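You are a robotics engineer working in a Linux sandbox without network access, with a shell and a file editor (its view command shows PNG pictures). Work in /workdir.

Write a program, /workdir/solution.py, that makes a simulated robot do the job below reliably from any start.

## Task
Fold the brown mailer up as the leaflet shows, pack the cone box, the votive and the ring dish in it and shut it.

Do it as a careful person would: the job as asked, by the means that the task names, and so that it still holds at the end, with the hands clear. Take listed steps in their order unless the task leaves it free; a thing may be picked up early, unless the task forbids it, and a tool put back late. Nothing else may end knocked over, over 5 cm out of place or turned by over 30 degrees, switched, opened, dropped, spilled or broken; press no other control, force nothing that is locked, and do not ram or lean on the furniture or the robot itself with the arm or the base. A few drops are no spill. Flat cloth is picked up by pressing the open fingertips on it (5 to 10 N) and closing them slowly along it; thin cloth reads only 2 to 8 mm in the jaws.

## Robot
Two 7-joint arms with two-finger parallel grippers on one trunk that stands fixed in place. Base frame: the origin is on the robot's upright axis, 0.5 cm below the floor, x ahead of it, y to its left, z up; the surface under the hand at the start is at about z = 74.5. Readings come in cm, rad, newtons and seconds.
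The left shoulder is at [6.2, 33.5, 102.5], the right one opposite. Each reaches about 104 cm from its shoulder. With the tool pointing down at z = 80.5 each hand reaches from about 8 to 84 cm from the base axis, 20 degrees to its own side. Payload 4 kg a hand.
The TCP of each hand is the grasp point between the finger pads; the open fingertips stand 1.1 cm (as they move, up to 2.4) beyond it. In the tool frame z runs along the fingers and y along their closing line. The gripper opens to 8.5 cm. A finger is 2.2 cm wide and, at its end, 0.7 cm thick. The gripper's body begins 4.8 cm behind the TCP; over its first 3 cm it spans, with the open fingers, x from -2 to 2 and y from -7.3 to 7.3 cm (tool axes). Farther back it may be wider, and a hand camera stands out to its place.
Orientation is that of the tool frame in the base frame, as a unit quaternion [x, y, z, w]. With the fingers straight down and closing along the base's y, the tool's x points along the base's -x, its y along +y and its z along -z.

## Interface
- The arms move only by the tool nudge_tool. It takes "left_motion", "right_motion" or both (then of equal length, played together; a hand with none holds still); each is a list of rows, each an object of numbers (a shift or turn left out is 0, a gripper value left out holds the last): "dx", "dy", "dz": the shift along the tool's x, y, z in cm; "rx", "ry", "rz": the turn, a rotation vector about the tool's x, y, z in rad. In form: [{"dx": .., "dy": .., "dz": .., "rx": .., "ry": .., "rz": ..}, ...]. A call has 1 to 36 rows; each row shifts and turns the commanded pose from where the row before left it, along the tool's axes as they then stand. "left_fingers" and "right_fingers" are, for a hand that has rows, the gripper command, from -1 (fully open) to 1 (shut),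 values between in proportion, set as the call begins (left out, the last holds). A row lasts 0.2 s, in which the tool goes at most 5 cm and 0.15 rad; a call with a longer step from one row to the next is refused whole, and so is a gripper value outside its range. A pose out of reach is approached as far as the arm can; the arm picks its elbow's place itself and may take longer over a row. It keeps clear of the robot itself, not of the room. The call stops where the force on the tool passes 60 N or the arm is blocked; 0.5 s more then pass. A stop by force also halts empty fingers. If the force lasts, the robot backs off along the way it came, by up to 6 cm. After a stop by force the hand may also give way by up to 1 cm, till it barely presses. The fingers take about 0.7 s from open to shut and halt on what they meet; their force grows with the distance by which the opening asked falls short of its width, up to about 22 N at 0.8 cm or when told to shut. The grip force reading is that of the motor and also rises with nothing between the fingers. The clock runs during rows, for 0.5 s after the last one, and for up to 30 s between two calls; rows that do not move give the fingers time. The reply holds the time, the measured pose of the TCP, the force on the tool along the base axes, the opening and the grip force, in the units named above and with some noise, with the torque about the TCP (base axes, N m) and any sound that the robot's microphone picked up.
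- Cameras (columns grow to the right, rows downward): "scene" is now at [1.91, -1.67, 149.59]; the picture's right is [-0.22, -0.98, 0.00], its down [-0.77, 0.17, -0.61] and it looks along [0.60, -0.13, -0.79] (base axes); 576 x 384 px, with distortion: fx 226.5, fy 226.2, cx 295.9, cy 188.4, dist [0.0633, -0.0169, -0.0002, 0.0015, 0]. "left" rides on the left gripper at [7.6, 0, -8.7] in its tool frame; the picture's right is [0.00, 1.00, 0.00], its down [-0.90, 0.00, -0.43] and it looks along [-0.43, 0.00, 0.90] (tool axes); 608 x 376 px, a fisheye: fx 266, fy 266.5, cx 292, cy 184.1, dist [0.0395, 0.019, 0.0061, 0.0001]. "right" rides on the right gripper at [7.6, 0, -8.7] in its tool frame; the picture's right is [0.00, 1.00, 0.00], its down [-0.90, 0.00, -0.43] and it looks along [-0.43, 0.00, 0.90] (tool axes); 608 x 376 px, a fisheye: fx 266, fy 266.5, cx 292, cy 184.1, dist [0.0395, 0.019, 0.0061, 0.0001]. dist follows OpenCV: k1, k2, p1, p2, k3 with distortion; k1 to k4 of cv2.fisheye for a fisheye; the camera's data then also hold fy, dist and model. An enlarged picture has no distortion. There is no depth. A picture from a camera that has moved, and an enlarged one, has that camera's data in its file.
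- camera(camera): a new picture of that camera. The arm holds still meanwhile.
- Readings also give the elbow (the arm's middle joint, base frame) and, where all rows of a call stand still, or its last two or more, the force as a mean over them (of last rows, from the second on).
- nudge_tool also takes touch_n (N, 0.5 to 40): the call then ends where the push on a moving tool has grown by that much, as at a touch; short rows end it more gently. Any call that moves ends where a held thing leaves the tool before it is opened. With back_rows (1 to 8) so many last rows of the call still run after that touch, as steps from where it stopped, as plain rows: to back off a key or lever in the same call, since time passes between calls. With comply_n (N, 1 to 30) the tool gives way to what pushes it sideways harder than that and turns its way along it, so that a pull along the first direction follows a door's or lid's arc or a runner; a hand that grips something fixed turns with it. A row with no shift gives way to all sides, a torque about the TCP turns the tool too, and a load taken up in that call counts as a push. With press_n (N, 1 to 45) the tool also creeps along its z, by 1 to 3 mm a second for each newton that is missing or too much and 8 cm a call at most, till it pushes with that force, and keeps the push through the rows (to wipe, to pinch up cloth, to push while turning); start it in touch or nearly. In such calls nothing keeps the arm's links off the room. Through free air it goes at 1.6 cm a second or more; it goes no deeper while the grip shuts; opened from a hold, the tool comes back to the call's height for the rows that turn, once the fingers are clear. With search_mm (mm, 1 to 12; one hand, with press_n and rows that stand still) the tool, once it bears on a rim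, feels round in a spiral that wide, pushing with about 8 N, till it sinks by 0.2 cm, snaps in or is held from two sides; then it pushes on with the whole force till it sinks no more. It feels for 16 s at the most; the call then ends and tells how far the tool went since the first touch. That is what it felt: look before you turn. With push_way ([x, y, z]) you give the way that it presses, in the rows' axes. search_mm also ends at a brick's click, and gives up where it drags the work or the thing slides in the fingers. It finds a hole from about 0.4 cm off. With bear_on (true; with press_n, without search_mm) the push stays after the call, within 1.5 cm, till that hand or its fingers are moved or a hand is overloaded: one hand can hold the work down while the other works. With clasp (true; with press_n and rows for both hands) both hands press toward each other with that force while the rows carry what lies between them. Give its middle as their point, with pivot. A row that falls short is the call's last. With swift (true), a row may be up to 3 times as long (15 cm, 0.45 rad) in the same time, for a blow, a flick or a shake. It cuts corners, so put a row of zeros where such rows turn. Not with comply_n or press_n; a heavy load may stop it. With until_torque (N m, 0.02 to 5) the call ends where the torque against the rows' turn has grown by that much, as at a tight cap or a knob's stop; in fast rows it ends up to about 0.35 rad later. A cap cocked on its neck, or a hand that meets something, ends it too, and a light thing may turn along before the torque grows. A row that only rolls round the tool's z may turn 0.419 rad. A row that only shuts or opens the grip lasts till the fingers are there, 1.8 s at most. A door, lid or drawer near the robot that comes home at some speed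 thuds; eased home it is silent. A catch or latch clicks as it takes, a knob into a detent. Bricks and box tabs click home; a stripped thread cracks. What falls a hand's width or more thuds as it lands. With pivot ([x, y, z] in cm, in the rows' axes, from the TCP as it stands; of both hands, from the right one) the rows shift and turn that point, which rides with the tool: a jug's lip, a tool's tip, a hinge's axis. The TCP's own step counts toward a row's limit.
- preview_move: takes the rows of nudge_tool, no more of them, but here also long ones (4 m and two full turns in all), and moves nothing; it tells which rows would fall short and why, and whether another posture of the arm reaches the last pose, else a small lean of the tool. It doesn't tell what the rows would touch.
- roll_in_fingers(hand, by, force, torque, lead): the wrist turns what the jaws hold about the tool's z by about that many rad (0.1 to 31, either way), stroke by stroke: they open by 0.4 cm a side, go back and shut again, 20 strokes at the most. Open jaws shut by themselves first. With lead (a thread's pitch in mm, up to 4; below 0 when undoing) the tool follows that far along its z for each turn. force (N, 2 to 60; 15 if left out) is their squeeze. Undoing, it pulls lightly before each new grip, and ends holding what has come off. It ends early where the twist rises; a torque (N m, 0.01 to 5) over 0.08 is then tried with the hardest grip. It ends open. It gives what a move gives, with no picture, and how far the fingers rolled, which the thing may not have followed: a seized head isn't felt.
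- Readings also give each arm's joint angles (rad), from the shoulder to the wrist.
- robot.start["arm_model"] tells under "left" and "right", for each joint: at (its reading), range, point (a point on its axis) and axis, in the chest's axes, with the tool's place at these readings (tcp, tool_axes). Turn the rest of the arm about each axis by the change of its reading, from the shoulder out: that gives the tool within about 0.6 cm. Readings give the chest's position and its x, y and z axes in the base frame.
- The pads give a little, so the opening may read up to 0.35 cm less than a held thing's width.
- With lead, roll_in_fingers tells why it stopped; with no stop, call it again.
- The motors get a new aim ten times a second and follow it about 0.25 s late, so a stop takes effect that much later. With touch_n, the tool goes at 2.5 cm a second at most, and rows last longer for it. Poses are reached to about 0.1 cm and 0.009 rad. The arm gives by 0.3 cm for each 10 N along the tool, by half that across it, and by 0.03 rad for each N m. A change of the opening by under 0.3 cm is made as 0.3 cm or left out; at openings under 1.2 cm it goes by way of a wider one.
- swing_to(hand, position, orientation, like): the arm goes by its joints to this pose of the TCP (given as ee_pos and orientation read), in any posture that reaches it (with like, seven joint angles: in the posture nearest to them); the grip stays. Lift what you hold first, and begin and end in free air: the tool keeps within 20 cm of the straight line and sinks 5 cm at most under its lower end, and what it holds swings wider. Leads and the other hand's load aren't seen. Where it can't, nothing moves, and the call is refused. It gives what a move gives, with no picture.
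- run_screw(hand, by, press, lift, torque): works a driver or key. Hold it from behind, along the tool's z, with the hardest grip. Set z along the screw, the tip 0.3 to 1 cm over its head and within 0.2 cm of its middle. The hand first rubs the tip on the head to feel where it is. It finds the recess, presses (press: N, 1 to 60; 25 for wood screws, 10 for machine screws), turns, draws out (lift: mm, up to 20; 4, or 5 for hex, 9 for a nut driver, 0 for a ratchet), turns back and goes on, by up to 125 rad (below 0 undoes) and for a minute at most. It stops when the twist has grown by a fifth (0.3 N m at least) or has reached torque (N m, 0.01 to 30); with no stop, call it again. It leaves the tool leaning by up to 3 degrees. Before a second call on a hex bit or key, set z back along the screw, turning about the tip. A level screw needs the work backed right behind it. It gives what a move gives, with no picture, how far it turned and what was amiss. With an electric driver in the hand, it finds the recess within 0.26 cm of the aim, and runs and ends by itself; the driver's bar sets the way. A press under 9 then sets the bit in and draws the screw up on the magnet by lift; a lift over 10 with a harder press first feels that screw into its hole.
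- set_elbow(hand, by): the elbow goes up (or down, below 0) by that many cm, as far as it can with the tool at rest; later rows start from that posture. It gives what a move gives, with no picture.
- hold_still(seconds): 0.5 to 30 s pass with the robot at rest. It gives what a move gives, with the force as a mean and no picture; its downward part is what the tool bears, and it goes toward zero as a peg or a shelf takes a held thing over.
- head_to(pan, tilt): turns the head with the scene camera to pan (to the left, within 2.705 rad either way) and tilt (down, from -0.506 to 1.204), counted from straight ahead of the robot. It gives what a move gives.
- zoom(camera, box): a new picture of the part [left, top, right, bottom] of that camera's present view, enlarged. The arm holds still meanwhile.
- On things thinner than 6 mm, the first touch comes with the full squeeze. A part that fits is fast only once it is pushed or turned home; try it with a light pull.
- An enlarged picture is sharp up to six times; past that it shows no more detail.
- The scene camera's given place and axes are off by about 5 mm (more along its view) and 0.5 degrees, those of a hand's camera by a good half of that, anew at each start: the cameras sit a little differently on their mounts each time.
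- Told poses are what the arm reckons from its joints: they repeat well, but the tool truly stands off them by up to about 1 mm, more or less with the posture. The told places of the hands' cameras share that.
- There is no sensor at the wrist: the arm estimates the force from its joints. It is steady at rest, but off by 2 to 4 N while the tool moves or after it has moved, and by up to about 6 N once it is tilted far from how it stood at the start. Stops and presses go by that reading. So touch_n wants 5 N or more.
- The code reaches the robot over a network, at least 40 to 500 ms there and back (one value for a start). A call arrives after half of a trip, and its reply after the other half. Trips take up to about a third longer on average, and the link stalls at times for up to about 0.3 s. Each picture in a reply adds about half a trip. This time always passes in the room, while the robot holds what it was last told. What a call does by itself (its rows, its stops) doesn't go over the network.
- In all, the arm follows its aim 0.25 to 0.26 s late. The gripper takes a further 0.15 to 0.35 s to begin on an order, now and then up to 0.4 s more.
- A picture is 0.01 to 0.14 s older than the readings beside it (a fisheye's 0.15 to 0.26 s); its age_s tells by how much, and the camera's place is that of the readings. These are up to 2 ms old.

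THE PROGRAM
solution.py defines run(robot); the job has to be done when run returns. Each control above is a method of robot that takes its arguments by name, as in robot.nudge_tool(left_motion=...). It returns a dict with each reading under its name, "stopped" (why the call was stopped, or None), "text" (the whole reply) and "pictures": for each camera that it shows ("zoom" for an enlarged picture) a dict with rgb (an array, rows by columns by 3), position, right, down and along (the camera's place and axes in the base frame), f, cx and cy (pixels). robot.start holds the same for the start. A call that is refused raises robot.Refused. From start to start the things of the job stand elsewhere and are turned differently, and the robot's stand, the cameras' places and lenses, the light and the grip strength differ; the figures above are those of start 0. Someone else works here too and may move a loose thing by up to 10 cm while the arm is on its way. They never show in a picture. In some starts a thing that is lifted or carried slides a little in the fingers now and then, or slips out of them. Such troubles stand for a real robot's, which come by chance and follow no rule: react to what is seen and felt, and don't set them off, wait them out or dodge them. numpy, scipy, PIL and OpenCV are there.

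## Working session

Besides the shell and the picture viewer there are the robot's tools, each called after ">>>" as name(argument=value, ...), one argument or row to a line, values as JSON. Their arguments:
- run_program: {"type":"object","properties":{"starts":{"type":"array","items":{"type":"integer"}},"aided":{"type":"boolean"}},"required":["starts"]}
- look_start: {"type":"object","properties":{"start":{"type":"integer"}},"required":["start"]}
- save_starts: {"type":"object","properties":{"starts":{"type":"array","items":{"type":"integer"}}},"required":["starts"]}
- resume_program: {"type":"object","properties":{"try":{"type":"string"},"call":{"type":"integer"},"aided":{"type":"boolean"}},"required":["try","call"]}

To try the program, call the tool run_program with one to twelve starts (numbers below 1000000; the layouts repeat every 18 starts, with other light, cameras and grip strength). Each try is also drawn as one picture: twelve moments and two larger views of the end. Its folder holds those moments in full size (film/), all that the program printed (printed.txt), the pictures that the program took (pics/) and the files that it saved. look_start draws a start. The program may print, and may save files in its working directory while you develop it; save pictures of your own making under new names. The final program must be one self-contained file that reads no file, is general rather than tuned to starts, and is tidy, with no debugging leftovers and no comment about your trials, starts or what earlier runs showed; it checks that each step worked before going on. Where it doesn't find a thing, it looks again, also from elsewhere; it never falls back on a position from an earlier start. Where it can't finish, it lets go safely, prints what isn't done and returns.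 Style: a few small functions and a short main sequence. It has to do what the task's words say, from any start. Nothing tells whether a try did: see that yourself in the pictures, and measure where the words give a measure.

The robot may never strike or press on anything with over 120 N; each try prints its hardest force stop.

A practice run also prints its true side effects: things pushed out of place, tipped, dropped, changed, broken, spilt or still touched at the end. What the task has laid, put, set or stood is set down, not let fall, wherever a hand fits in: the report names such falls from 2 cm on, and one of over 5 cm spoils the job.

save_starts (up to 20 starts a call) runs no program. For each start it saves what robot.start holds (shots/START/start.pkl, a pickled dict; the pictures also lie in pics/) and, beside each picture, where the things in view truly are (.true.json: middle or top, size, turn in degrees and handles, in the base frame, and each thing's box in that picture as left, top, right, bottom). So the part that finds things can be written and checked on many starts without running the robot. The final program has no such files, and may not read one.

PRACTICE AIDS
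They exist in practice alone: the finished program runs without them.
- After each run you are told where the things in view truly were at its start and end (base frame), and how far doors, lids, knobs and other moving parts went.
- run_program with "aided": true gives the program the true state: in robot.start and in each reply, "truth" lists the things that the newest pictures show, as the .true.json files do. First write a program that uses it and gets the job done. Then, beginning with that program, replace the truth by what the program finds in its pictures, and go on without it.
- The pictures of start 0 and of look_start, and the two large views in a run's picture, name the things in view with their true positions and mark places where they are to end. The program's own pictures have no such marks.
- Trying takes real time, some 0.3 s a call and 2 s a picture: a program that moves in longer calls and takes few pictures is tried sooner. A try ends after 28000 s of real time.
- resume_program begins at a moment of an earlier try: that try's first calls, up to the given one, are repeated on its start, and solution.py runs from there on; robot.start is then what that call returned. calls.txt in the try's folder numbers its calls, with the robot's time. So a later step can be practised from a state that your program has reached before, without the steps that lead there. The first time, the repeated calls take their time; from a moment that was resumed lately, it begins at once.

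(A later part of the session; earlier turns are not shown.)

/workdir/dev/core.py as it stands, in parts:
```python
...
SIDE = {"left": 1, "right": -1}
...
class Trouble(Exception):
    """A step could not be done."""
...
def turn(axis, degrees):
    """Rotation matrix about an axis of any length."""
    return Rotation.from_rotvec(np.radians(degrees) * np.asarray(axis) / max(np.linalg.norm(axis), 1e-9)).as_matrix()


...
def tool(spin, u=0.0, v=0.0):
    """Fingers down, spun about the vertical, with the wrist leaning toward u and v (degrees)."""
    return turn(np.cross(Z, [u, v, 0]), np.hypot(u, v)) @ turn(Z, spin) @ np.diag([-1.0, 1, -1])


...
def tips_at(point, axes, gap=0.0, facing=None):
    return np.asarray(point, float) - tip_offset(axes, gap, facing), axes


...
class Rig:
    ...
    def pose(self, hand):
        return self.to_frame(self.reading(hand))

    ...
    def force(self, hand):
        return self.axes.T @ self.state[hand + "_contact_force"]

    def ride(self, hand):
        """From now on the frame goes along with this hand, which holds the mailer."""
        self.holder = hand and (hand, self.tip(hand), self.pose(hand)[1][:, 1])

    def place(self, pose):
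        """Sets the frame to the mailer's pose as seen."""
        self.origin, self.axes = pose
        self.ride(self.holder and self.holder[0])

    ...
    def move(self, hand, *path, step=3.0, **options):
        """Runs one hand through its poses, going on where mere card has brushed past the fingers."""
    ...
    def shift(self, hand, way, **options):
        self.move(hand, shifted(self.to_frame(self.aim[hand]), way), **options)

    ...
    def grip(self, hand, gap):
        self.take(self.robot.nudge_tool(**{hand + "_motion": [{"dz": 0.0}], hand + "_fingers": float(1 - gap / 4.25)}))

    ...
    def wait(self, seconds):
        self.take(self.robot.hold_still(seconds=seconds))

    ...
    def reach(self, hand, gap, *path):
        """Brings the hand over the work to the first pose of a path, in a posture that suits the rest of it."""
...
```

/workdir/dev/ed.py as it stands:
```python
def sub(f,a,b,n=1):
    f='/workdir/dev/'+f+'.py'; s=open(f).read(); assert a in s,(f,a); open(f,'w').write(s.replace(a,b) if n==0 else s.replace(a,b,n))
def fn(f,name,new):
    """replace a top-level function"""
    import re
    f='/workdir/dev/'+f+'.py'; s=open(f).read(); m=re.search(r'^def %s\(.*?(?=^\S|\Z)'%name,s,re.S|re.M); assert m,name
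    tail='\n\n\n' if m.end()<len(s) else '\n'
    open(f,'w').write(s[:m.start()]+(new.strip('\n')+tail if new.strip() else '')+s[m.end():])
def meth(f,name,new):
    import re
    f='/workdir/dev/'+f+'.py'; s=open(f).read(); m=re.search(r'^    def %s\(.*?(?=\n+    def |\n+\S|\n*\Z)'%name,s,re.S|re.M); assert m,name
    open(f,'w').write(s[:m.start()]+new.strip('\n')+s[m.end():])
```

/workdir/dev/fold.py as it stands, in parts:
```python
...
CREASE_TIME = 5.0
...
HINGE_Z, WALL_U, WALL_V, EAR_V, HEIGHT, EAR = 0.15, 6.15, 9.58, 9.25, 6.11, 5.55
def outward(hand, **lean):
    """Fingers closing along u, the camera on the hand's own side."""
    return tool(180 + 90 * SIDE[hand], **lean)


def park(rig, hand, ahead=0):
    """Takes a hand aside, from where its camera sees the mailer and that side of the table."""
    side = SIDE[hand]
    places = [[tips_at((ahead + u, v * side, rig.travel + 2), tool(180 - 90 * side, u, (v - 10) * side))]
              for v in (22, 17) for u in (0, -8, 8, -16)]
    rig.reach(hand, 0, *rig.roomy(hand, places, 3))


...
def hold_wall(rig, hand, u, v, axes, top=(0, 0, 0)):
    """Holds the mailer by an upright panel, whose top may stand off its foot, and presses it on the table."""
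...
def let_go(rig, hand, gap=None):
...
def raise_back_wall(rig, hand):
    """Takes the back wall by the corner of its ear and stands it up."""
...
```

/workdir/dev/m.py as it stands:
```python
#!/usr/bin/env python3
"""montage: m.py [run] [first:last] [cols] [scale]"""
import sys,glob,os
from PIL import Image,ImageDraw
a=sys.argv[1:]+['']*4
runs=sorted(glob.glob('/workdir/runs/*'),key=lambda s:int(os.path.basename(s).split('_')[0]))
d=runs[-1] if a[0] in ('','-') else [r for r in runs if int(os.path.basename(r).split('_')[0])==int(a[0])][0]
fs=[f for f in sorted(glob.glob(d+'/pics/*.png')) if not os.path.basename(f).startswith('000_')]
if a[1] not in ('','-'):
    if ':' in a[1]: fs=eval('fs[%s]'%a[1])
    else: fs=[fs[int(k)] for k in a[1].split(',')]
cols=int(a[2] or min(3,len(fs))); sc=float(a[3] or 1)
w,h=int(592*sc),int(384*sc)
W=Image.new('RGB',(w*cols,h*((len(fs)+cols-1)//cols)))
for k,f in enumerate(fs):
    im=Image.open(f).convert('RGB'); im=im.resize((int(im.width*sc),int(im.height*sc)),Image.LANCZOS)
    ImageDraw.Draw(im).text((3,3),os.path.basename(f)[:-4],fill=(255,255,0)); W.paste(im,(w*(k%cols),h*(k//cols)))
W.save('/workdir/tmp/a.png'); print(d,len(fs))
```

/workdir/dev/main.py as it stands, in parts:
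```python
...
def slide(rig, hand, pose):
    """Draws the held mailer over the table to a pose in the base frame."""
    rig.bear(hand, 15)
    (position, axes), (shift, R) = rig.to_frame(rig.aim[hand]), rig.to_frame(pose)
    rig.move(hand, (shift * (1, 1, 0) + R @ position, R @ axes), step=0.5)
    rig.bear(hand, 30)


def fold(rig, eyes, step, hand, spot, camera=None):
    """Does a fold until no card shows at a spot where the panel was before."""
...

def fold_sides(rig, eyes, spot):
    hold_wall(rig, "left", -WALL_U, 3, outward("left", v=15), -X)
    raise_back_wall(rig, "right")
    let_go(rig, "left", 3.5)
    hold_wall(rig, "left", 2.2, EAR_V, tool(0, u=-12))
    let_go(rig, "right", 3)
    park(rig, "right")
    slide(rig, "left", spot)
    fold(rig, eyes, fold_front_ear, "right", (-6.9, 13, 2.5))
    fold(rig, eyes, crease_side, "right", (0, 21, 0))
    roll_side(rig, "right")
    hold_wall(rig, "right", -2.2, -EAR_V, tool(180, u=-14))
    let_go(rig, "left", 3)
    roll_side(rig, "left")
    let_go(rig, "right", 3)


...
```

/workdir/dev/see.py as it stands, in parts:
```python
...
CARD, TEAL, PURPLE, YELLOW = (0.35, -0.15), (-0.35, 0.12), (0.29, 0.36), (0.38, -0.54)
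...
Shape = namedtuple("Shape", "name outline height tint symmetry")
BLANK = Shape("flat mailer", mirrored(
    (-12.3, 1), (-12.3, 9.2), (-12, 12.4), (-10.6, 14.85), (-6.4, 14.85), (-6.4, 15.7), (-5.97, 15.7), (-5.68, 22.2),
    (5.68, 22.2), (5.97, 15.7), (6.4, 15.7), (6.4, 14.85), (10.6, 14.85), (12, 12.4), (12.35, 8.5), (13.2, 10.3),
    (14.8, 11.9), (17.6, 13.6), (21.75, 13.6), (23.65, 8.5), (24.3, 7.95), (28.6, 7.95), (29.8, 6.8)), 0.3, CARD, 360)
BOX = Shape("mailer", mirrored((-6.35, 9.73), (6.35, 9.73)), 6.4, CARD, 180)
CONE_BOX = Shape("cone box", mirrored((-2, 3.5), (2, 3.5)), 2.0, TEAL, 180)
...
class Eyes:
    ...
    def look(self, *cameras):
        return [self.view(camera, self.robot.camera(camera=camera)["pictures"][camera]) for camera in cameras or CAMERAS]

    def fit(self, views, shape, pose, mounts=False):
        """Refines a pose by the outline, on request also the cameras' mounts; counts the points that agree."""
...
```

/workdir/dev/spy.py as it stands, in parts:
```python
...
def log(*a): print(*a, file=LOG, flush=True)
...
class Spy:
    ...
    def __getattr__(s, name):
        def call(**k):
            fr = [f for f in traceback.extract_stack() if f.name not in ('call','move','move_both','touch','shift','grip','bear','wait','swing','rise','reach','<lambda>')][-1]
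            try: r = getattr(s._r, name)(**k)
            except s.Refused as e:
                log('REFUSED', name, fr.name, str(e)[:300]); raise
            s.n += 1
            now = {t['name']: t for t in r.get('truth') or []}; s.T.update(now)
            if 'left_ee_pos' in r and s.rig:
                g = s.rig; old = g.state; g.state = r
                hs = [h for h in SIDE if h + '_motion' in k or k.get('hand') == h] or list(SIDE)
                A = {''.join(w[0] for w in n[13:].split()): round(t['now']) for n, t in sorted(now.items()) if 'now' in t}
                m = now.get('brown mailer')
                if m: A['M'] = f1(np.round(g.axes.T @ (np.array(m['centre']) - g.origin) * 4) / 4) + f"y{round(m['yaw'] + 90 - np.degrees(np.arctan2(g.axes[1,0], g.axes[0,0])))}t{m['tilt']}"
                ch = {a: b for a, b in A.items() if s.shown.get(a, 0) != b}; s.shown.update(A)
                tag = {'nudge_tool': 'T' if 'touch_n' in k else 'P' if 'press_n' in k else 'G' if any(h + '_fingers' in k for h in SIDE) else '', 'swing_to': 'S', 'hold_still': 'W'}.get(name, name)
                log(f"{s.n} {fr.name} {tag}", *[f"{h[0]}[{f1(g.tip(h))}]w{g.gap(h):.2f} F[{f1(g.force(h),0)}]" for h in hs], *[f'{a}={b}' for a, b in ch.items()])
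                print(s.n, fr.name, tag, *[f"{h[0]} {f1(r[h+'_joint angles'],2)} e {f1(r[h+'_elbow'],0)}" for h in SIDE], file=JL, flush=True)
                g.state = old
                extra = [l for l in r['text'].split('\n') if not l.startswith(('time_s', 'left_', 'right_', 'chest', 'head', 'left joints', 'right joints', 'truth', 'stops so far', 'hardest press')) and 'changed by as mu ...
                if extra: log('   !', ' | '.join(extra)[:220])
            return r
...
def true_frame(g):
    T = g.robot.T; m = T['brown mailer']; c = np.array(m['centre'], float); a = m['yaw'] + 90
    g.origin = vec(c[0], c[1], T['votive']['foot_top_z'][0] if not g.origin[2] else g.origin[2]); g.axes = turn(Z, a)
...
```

```bash
cd /workdir && dev/l 53 | cut -c1-150 | head -70; grep -n "def lock_side" -A32 tmp/fold_old.py; grep -n "def roll_side" -A22 tmp/fold_old.py
```

```text
/workdir/runs/053_start0
170 trial W l[2.2,9.2,0.5]w0.32 F[-1,4,30] r[-3.2,-9.1,1.3]w1.16 F[-0,0,1] bw=91 fw=82 lbe=91 lfe=86 liw=22 rfe=90 riw=121 row=90 rwt=56 M=0.0,0.0,0.2
171 trial G r[-3.2,-9.1,1.3]w1.51 F[0,1,0] riw=120 rwt=54
172 lock_side  r[3.5,-9.1,1.6]w1.57 F[-0,2,2] riw=122 rwt=51 M=0.2,0.0,0.2y0t0
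173 lock_side G r[3.3,-9.2,1.5]w0.97 F[0,-3,2] rwt=57 M=0.0,0.0,0.2y0t0
8.8
174 lock_side  r[3.3,-9.2,1.5]w0.92 F[-1,-4,6] riw=120 rwt=59
175 lock_side  r[3.3,-9.2,1.5]w0.92 F[-3,-5,13] rwt=60
176 lock_side  r[3.3,-9.2,1.4]w0.92 F[-4,-5,19] riw=119 rwt=61
177 lock_side  r[3.3,-9.2,1.4]w0.92 F[-5,-5,24] riw=118 rwt=62
178 lock_side  r[3.3,-9.3,1.3]w0.92 F[-5,-6,30] riw=114 rwt=66
179 lock_side  r[3.3,-9.3,1.3]w0.92 F[-5,-6,34] riw=109 rwt=71
180 lock_side  r[3.4,-9.2,1.2]w0.97 F[-6,-6,39] riw=101 rwt=80
   ! heard: click, click
181 trial G r[3.3,-9.2,1.1]w0.97 F[-4,-6,39] riw=94 rwt=86
182 trial P r[3.3,-9.2,1.1]w0.97 F[-2,-6,32] riw=93 rwt=87
183 let_go  l[2.2,9.2,0.5]w0.32 F[-1,4,30] rwt=88
184 let_go G l[2.1,9.2,0.5]w3.00 F[0,1,-0] bw=90 riw=92 rwt=89 M=0.0,0.0,0.2y1t0
185 rise  l[2.0,9.5,9.7]w3.00 F[0,1,-1] fw=88 l=-1 riw=91 M=0.0,0.0,0.2y0t0
186 roll_side G l[2.1,9.5,9.6]w0.00 F[0,1,-1] riw=90 rwt=90 M=0.0,0.2,0.2y0t0
187 roll_side S l[0.0,24.2,10.6]w0.00 F[-0,-1,-1] riw=89 rwt=92
188 roll_side  l[0.0,7.9,10.2]w0.00 F[1,3,1] lfe=89 liw=40 low=86 lwt=9 riw=88 M=0.0,0.0,0.2y0t0
189 roll_side W l[0.1,7.9,10.3]w0.00 F[0,1,0] r[3.4,-9.2,0.8]w0.97 F[4,-5,31] lfe=90 liw=33 low=90 lwt=7 rwt=93
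190 roll_side  l[0.0,12.4,10.9]w0.00 F[-1,1,0] lfe=88 liw=26 low=70 lwt=3
191 rise  l[0.1,12.5,14.0]w0.00 F[1,0,-3] liw=23 lwt=1
192 roll_side G l[0.1,12.5,14.5]w5.83 F[-1,2,-1]
193 roll_side S l[-2.5,21.8,14.0]w5.83 F[-1,1,-1] riw=87 M=0.2,0.0,0.2y0t0
194 roll_side  l[-2.5,8.5,5.7]w6.32 F[2,1,5] lfe=90 liw=62 low=89 lwt=30 rwt=94
195 roll_side  l[-2.5,7.7,5.4]w6.32 F[-0,2,3] liw=61 low=90 lwt=29
196 roll_side G l[-2.5,7.7,5.1]w5.16 F[-1,1,2] liw=79 lwt=30
197 roll_side  l[-2.5,7.5,3.7]w5.16 F[-0,2,3] liw=99 lwt=31
198 roll_side G l[-2.5,7.7,3.3]w4.16 F[0,2,0] liw=106 lwt=28
199 roll_side  l[-2.5,8.0,2.3]w4.13 F[0,0,2] lbe=89 lfe=89 liw=116 low=88
200 roll_side G l[-2.4,8.1,2.2]w3.32 F[-0,3,0] lbe=90 lfe=90 liw=123 low=90 lwt=27
201 roll_side  l[-2.5,8.4,1.9]w3.24 F[-0,-1,1] liw=127 low=89
202 roll_side G l[-2.5,8.5,1.8]w2.59 F[0,2,-0] liw=130 low=90 lwt=28
203 roll_side  l[-2.5,8.7,1.8]w2.35 F[1,-1,-1] liw=133
   ! stopped in row 1 (left hand): the held thing left the tool; the commanded pose is now the measured one
204 roll_side  l[-2.5,8.7,1.9]w2.35 F[1,-2,-3]
205 roll_side G l[-2.5,8.8,1.8]w1.92 F[1,2,0] liw=131 lwt=35 riw=86
206 lock_side  l[3.1,8.8,1.7]w1.59 F[-5,2,5] liw=127 lwt=44 M=1.2,0.0,0.2y-3t0
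207 lock_side G l[2.2,9.4,1.5]w1.08 F[-4,4,3] liw=123 lwt=56 M=0.2,0.2,0.2y0t0
9.7
208 lock_side  l[2.4,9.3,1.5]w1.05 F[-3,6,7] liw=121 lwt=59 M=0.5,0.0,0.2y-1t0
209 lock_side  l[2.4,9.3,1.4]w1.05 F[-5,6,12] liw=120 lwt=60
210 lock_side  l[2.5,9.3,1.4]w1.05 F[-6,6,17] liw=119 lwt=61 M=0.2,0.0,0.2y-1t0
211 lock_side  l[2.5,9.3,1.4]w1.05 F[-7,7,22] liw=118 lwt=62 rwt=95 M=0.5,0.0,0.2y-1t0
212 lock_side  l[2.5,9.3,1.3]w1.05 F[-6,8,25] liw=114 lwt=66
213 lock_side  l[2.5,9.3,1.3]w1.05 F[-7,8,30] liw=110 lwt=70
214 lock_side  l[2.5,9.3,1.2]w1.05 F[-8,10,35] liw=105 lwt=75
215 lock_side  l[2.5,9.3,1.1]w1.00 F[-9,9,37] liw=101 lwt=80
   ! heard: click, click
216 let_go  l[2.3,9.4,1.2]w1.05 F[-1,5,4] liw=100
217 let_go G l[2.5,9.3,1.3]w3.05 F[1,-0,-1] liw=101 lwt=78 M=0.2,0.2,0.2y0t0
218 rise  l[2.9,9.2,12.0]w3.05 F[1,1,-1] M=0.2,0.0,0.2y0t0
219 let_go  r[3.3,-9.1,0.9]w0.92 F[-2,-4,12] M=0.2,0.2,0.2y0t0
220 let_go G r[3.3,-9.1,0.9]w3.05 F[-0,-2,13] M=0.5,0.2,0.2y0t0
221 rise  r[3.2,-9.1,11.6]w3.05 F[-0,-1,0] rwt=94 M=0.2,0.2,0.2y0t0
193:def lock_side(rig, hand):
194-    """Leans the hand over till its palm can press the pinched wall's tabs into the floor."""
195-    axes = tool(0, u=-36)
196-    rig.move(hand, *[tips_at((3.5, SIDE[hand] * v, z), axes, 1.5) for v, z in ((9.0, 2.0), (9.2, 1.5))], step=0.4)
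197-    rig.grip(hand, 0.65)
198-    log(rig.state[hand+'_grasp_force'])
199-    for _ in range(14):
200-        rig.shift(hand, -0.3 * Z, step=0.2)
201-        if "click" in rig.state["text"] or rig.force(hand)[2] > 50:
202-            break
203-
204-
205-LID_HINGE, LID = vec(6.35, 0, 6.26), 11.9
206-FLAP_HINGE = vec(6.85, 0, 18.15)
207-
208-
209-def fold_flap(rig, hand):
210-    """Turns the tuck flap over by its side edge, then squeezes it against the lid."""
211-    def grasp(degrees, v=5.9):
212-        R = turn(Y, -degrees)
213-        return tips_at(FLAP_HINGE + R @ vec(0, v, 3.8), R @ tool(90, v=80))
214-
215-    rig.grip(hand, 4)
216-    rig.swing(hand, grasp(0, 12), grasp(0), grasp(60), grasp(120))
217-    rig.move(hand, grasp(0))
218-    rig.grip(hand, 0)
219-    for b in (0, 40, 80): rig.move(hand, *[grasp(a) for a in range(b + 5, b + 41, 5)])
220-    rig.wait(3)
221-    rig.move(hand, *[grasp(a) for a in range(110, 69, -10)])
222-    rig.grip(hand, 3)
223-    rig.move(hand, grasp(70, 12))
224-    rig.shift(hand, 8 * Z)
225-
168:def roll_side(rig, hand):
169-    """Stands a side's outer wall up, rolls its inner wall over the ears and holds the two together."""
170-    side = SIDE[hand]
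171-    hinge = vec(0, side * WALL_V, HINGE_Z)
172-    arc = [behind(hinge, side * Y, np.interp(a, [70, 100], [12.57, 11.7]), tool(270), a) for a in range(10, 107, 4)]
173-    start = arc[0][0] + 1.4 * side * Y, arc[0][1]
174-    rig.grip(hand, 0)
175-    rig.swing(hand, (start[0] + 10 * Z, start[1]), *arc[::6])
176-    rig.move(hand, start, *arc)
177-    rig.wait(CREASE_TIME)
178-    rig.move(hand, *arc[:-10:-3])
179-    rise(rig, hand, 14)
180-
181-    def finger(v, z, gap, u=-2.5, lean=0):
182-        return tips_at((u, side * v, z), tool(0, u=lean), gap, side * Y)
183-
184-    way = [finger(v, z, 5.8) for v, z in ((19, 14), (19, 8.2), (11, 7.8), (8, 7.6), (6.2, 7.2), (5.7, 6.3), (5.7, 5.3))]
185-    rig.grip(hand, 5.8)
186-    rig.swing(hand, *way, finger(8.7, 1.5, 1, -3.3, -8))
187-    rig.move(hand, *way[1:], step=0.7)
188-    for v, z, gap in ((5.6, 5.0, 4.8), (5.6, 3.4, 4.1), (6.6, 2.2, 3.2), (7.5, 1.8, 2.3), (8.2, 1.8, 1.5)):
189-        rig.move(hand, finger(v - 0.2, z, gap), step=0.7)
190-        rig.grip(hand, gap)
```

View /workdir/runs/068_start0/film.png

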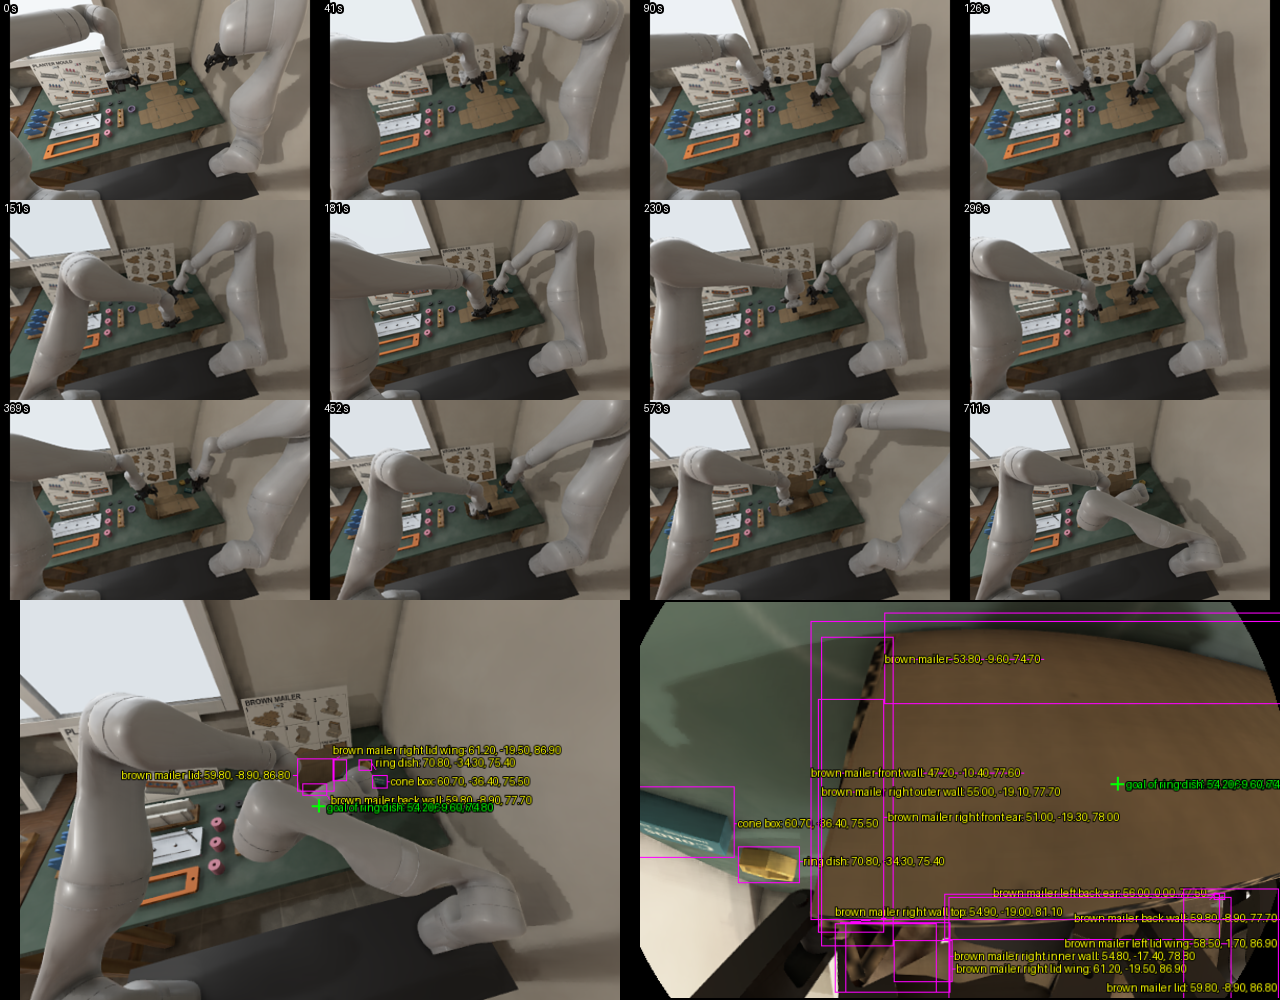

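```bash
cd /workdir && sed -i 's/w{g.gap(h):.2f} F/w{g.gap(h):.2f}\/{r[h+"_grasp_force"]:.0f} F/' dev/spy.py && sed -i 's/{r\[h+"_grasp_force"\]:.0f}/{r[h+'"'"'_grasp_force'"'"']:.0f}/' dev/spy.py && cat > dev/t8.py <<'EOF'
def trial(g):
    g.wait(0.5); true_frame(g); g.ride('left'); g.travel=27
    hand='right'; side=-1
    def finger(u, v, z, gap, lean):
        return tips_at((u, side * v, z), tool(0, u=-lean), gap, side * Y)
    g.robot.camera(camera='right'); g.robot.camera(camera='left')
    g.grip(hand, 4.1)
    log(g.state['text'])
    g.wait(2)
    g.grip(hand, 4.1)
    g.grip(hand, 3.2)
    g.robot.camera(camera='right'); g.robot.camera(camera='left')
EOF
dev/b t8 252
```

```text
(no output)
```

>>> resume_program(
  try="068_start0",
  call=252,
  aided=true,
)

```text
start 0: the program ran to its end; ended at 696 s after 9 calls; force stops 0; side effects: mailer is still touched; mailer left back ear is still touched; mailer right side is still touched; mailer right inner is still touched; mailer left side is still touched; picture: runs/069_start0/film.png
truly, at the start (base frame, cm): brown mailer middle [46.7, -16.1, 74.7], turned -86.0 degrees; cone box middle [60.7, -36.4, 75.5], turned -120.0 degrees; brown mailer inside top [47.1, -16.1, 74.8], turned -86.0 degrees; votive middle [53.0, 10.9, 75.6], turned -176.0 degrees; ring dish middle [70.8, -34.3, 75.4], turned 152.0 degrees; drain pin middle [47.6, 18.8, 77.3], turned -89.0 degrees; drain pin middle [42.8, 18.7, 77.3], turned -89.0 degrees; brown mailer left inner wall middle [45.2, 3.2, 74.7], turned to 0.0 degrees (shut 90.0, open 0.0); drain pin middle [52.4, 18.9, 77.3], turned -89.0 degrees; brown mailer left wall top middle [45.5, -0.1, 74.7], turned to 0.0 degrees (shut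 90.0, open 0.0); pin block middle [47.6, 18.8, 75.6], turned -89.0 degrees; brown mailer left outer wall middle [45.7, -3.5, 74.7], turned to 0.0 degrees (shut 90.0, open 0.0); brown mailer left back ear middle [54.8, -3.5, 74.7], turned to 0.0 degrees (shut 90.0, open 0.0); brown mailer left front ear middle [36.7, -4.8, 74.7], turned to -0.0 degrees (shut 90.0, open 0.0); brown mailer right inner wall middle [48.1, -35.4, 74.7], turned to 0.0 degrees (shut 90.0, open 0.0); planter core middle [45.4, 26.2, 76.7], turned 91.0 degrees
truly, at the end (base frame, cm): brown mailer middle [53.7, -9.6, 74.7], turned -83.0 degrees; cone box middle [60.7, -36.4, 75.5], turned -120.0 degrees; brown mailer inside top [54.1, -9.5, 74.8], turned -83.0 degrees; ring dish middle [70.8, -34.3, 75.4], turned 152.0 degrees; brown mailer left back ear middle [56.0, 0.0, 77.5], turned to 88.5 degrees (shut 90.0, open 0.0); brown mailer right inner wall middle [54.5, -16.2, 80.1], turned to 99.1 degrees (shut 90.0, open 0.0); brown mailer right wall top middle [54.8, -19.0, 81.1], turned to 15.6 degrees (shut 90.0, open 0.0); brown mailer right outer wall middle [54.8, -19.1, 77.7], turned to 90.5 degrees (shut 90.0, open 0.0); brown mailer right front ear middle [50.8, -19.1, 78.0], turned to 93.3 degrees (shut 90.0, open 0.0); brown mailer left outer wall middle [52.3, 2.9, 75.2], turned to 9.3 degrees (shut 90.0, open 0.0); brown mailer right back ear middle [58.0, -18.2, 77.5], turned to 94.1 degrees (shut 90.0, open 0.0); brown mailer left front ear middle [48.7, -0.7, 78.0], turned to 87.2 degrees (shut 90.0, open 0.0); brown mailer left wall top middle [51.9, 6.3, 75.7], turned to 1.2 degrees (shut 90.0, open 0.0); brown mailer left inner wall middle [51.6, 8.9, 77.7], turned to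 29.1 degrees (shut 90.0, open 0.0); brown mailer front wall middle [47.1, -10.4, 77.6], turned to 79.6 degrees (shut 90.0, open 0.0); brown mailer right lid wing middle [61.1, -19.5, 86.9], turned to -3.2 degrees (shut 90.0, open 0.0)
truly, parts that move: brown mailer left inner wall turns from 90 (shut) to 0 (open) degrees: 0 at the start, 0 to 54.1 on the way, 29.1 at the end; brown mailer left wall top turns from 90 (shut) to 0 (open) degrees: 0 at the start, 0 to 13.9 on the way, 1.2 at the end; brown mailer left outer wall turns from 90 (shut) to 0 (open) degrees: 0 at the start, 0 to 72.7 on the way, 9.3 at the end; brown mailer left back ear turns from 90 (shut) to 0 (open) degrees: 0 at the start, 0 to 162 on the way, 88.5 at the end; brown mailer left front ear turns from 90 (shut) to 0 (open) degrees: -0 at the start, -3.4 to 149.2 on the way, 87.2 at the end; brown mailer right inner wall turns from 90 (shut) to 0 (open) degrees: 0 at the start, 0 to 99.1 on the way, 99.1 at the end; brown mailer right wall top turns from 90 (shut) to 0 (open) degrees: 0 at the start, 0 to 17.6 on the way, 15.6 at the end; brown mailer right back ear turns from 90 (shut) to 0 (open) degrees: 0 at the start, 0 to 156.7 on the way, 94.1 at the end
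```

```bash
cd /workdir && dev/l | grep -v -E 'joint|chest|elbow|orient|head' | cut -c1-200; python3 dev/m.py - - 2 1
```

```text
/workdir/runs/069_start0
253 trial W l[2.4,9.3,0.5]w0.32/17 F[2,1,29] r[-0.7,-7.6,4.2]w5.48/6 F[1,-5,10] fw=80 lbe=88 lfe=87 liw=29 low=9 lwt=1 rbe=92 rfe=93 riw=93 row=90 rwt=16 M=0.0,0.0,0.2y0t0
256 trial G r[-0.7,-7.6,4.1]w5.40/5 F[1,-5,9] rbe=93 riw=97
time_s: 685.7
left_ee_pos: [54.39, -0.1, 77.39]
left_contact_force: [1.2, 1.4, 29.1]
left_mean force: [1.43, 1.57, 29.11]
left_still pressing with: 30
left_torque: [0.14, 0.35, 0.14]
left_gripper_width: 0.32
left_grasp_force: 16.4
right_ee_pos: [53.39, -17.24, 80.59]
right_contact_force: [1.7, -5.0, 8.8]
right_mean force: [1.71, -4.98, 9.11]
right_torque: [-0.4, 0.2, -0.01]
right_gripper_width: 5.4
right_grasp_force: 5.3
257 trial W l[2.4,9.3,0.5]w0.32/17 F[2,1,29] r[-0.7,-7.6,4.1]w5.40/5 F[1,-5,9] riw=98
258 trial G r[-0.7,-7.6,4.1]w5.40/5 F[1,-5,8]
259 trial G r[-0.7,-7.6,4.1]w5.43/4 F[1,-5,8] rbe=94 riw=99
/workdir/runs/069_start0 4
```

View /workdir/tmp/a.png

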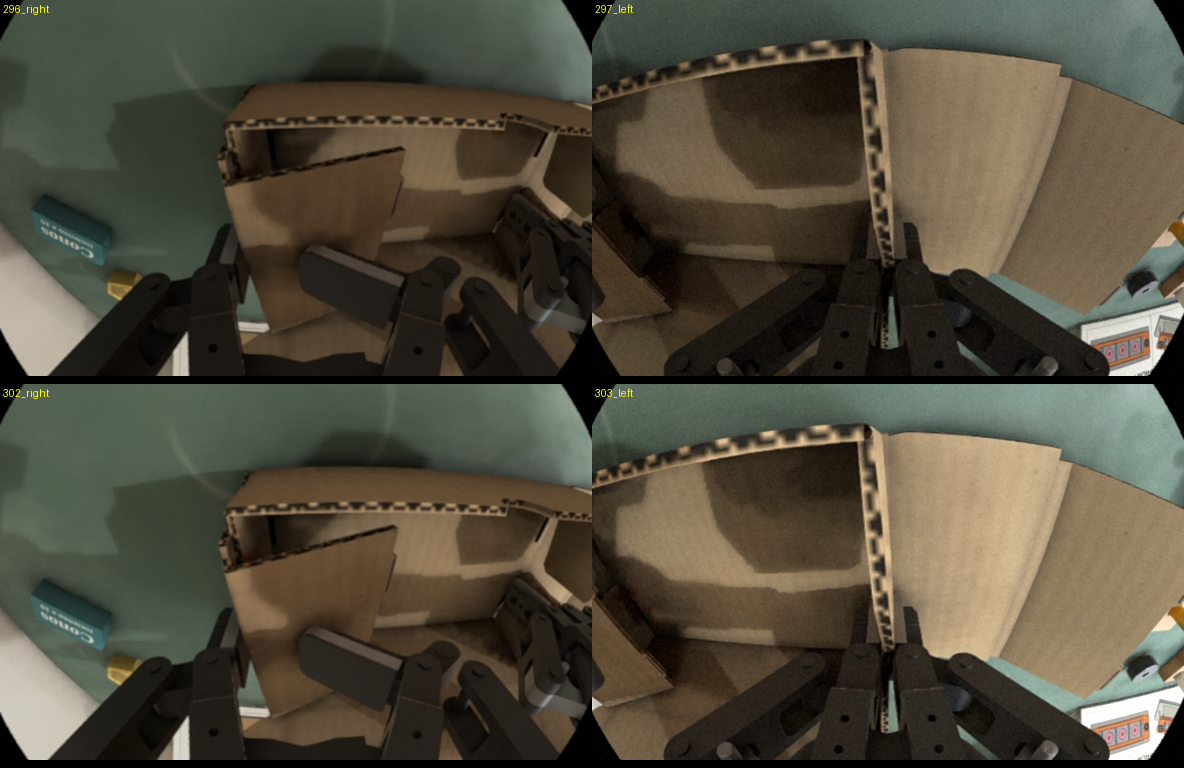

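```bash
cd /workdir && python3 - <<'EOF'
exec(open('/workdir/dev/ed.py').read())
fn('fold','roll_side','''
def roll_side(rig, hand):
    """Stands a side up, rolls its inner wall over the ears and presses it down with the palm; tells whether it clicked."""
    side = SIDE[hand]

    def finger(u, v, z, gap, lean=15):
        return tips_at((u, side * v, z), tool(0, u=-lean), gap, side * Y)

    over = (17, 8.3), (11, 8.0), (8, 7.8), (6.2, 7.4), (5.7, 6.5), (5.7, 5.5)
    shut, spread = [finger(0, v, z, 0) for v, z in ((21, 6.5), *over, (5.7, 4.3))], [finger(0, v, z, 5.8) for v, z in over]
    closing = (0, 5.4, 5.2, 4.8, 15), (0, 5.4, 3.6, 4.1, 15), (1, 6.4, 2.6, 3.2, 20), (3.5, 7.4, 2.2, 2.2, 36), (3.5, 8.2, 1.8, 1.4, 36)
    pinch, away = finger(3.5, 8.55, 1.5, 1.4, 36), finger(0, 7.7, 8, 3)
    rig.reach(hand, 0, *shut)
    rig.move(hand, *shut, step=0.7)
    rig.wait(CREASE_TIME)
    rig.reach(hand, 5.8, *spread, finger(*closing[1]), pinch, away)
    rig.move(hand, *spread, step=0.7)
    for u, v, z, gap, lean in closing:
        rig.move(hand, finger(u, v, z, gap, lean), step=0.7)
        rig.grip(hand, gap)
        if rig.gap(hand) > gap + 1.2:
            return False
    rig.move(hand, pinch, step=0.3)
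    rig.grip(hand, 0.65)
    heard = ""
    for _ in range(14):
        rig.shift(hand, -0.3 * Z, step=0.2)
        heard += rig.state["text"]
        if rig.force(hand)[2] > (42 if "click" in heard else 50):
            break
    rig.grip(hand, 0)
    rig.wait(3)
    rig.move(hand, rig.pose(hand))
    rig.grip(hand, 3)
    rig.move(hand, away)
    return "click" in heard
''')
sub('see','''BOX = Shape(''','''RIGHT_SIDE = Shape("right side", BLANK.outline[4:12], 0.3, CARD, 360)
BOX = Shape(''')
fn('main','fold_sides','''
def lock_side(rig, hand):
    if not any(roll_side(rig, hand) for _ in range(3)):
        raise Trouble(f"the {hand} side's tabs did not click home")


def fold_sides(rig, eyes, spot):
    hold_wall(rig, "left", -WALL_U, 3, outward("left", v=15), -X)
    raise_back_wall(rig, "right")
    let_go(rig, "left", 3.5)
    hold_wall(rig, "left", 2.2, 8.7, turn(Z, 8) @ tool(0, u=-12))
    let_go(rig, "right", 3)
    park(rig, "right")
    slide(rig, "left", spot)
    park(rig, "right")
    rig.place(eyes.fit(eyes.look("right", "scene"), RIGHT_SIDE, (rig.origin, rig.axes))[0])
    fold(rig, eyes, fold_front_ear, "right", (-6.9, 13, 2.5))
    fold(rig, eyes, crease_side, "right", (0, 21, 0))
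    lock_side(rig, "right")
    hold_wall(rig, "right", -2.2, -EAR_V, tool(180, u=-14))
    let_go(rig, "left", 3)
    lock_side(rig, "left")
    let_go(rig, "right", 3)
''')
EOF
dev/b t7
```

```text
(no output)
```

>>> run_program(
  starts=[0],
  aided=true,
)

```text
start 0: the program ran to its end; ended at 1353 s after 602 calls; force stops 0; side effects: none; picture: runs/070_start0/film.png
truly, at the start (base frame, cm): brown mailer middle [46.7, -16.1, 74.7], turned -86.0 degrees; cone box middle [60.7, -36.4, 75.5], turned -120.0 degrees; brown mailer inside top [47.1, -16.1, 74.8], turned -86.0 degrees; votive middle [53.0, 10.9, 75.6], turned -176.0 degrees; ring dish middle [70.8, -34.3, 75.4], turned 152.0 degrees; drain pin middle [47.6, 18.8, 77.3], turned -89.0 degrees; drain pin middle [42.8, 18.7, 77.3], turned -89.0 degrees; brown mailer left inner wall middle [45.2, 3.2, 74.7], turned to 0.0 degrees (shut 90.0, open 0.0); drain pin middle [52.4, 18.9, 77.3], turned -89.0 degrees; brown mailer left wall top middle [45.5, -0.1, 74.7], turned to 0.0 degrees (shut 90.0, open 0.0); pin block middle [47.6, 18.8, 75.6], turned -89.0 degrees; brown mailer left outer wall middle [45.7, -3.5, 74.7], turned to 0.0 degrees (shut 90.0, open 0.0); brown mailer left back ear middle [54.8, -3.5, 74.7], turned to 0.0 degrees (shut 90.0, open 0.0); brown mailer left front ear middle [36.7, -4.8, 74.7], turned to -0.0 degrees (shut 90.0, open 0.0); brown mailer right inner wall middle [48.1, -35.4, 74.7], turned to 0.0 degrees (shut 90.0, open 0.0); planter core middle [45.4, 26.2, 76.7], turned 91.0 degrees
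truly, at the end (base frame, cm): brown mailer middle [55.5, -10.4, 74.7], turned -80.0 degrees; cone box middle [53.0, -10.9, 76.6], turned -80.0 degrees; brown mailer inside top [55.9, -10.4, 74.8], turned -80.0 degrees; votive middle [57.1, -6.3, 75.9], turned 179.0 degrees; ring dish middle [58.4, -14.6, 75.7], turned 129.0 degrees; drain pin middle [47.6, 18.8, 77.3], turned -89.0 degrees; drain pin middle [52.4, 18.9, 77.3], turned -89.0 degrees; pin block middle [47.6, 18.8, 75.6], turned -89.0 degrees; drain pin middle [42.8, 18.7, 77.3], turned -89.0 degrees; brown mailer left wall top middle [53.9, -1.3, 80.7], turned to 93.4 degrees (shut 90.0, open 0.0); brown mailer left lid wing middle [59.8, 1.2, 86.9], turned to 0.1 degrees (shut 90.0, open 0.0); brown mailer left outer wall middle [53.9, -1.0, 77.7], turned to 89.6 degrees (shut 90.0, open 0.0); brown mailer left front ear middle [50.5, -1.9, 77.6], turned to 89.5 degrees (shut 90.0, open 0.0); brown mailer left inner wall middle [54.0, -1.7, 77.7], turned to 85.9 degrees (shut 90.0, open 0.0); brown mailer left back ear middle [57.3, -0.7, 77.6], turned to 89.5 degrees (shut 90.0, open 0.0); planter core middle [45.4, 26.2, 76.7], turned 91.0 degrees
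truly, parts that move: brown mailer left inner wall turns from 90 (shut) to 0 (open) degrees: 0 at the start, 0 to 138.2 on the way, 85.9 at the end; brown mailer left wall top turns from 90 (shut) to 0 (open) degrees: 0 at the start, 0 to 94.7 on the way, 93.4 at the end; brown mailer left outer wall turns from 90 (shut) to 0 (open) degrees: 0 at the start, 0 to 90.5 on the way, 89.6 at the end; brown mailer left back ear turns from 90 (shut) to 0 (open) degrees: 0 at the start, 0 to 162.1 on the way, 89.5 at the end; brown mailer left front ear turns from 90 (shut) to 0 (open) degrees: -0 at the start, -2.8 to 149.7 on the way, 89.5 at the end; brown mailer right inner wall turns from 90 (shut) to 0 (open) degrees: 0 at the start, 0 to 123.2 on the way, 88.3 at the end; brown mailer right wall top turns from 90 (shut) to 0 (open) degrees: 0 at the start, 0 to 93.9 on the way, 91 at the end; brown mailer right back ear turns from 90 (shut) to 0 (open) degrees: 0 at the start, 0 to 158.5 on the way, 89.5 at the end
```

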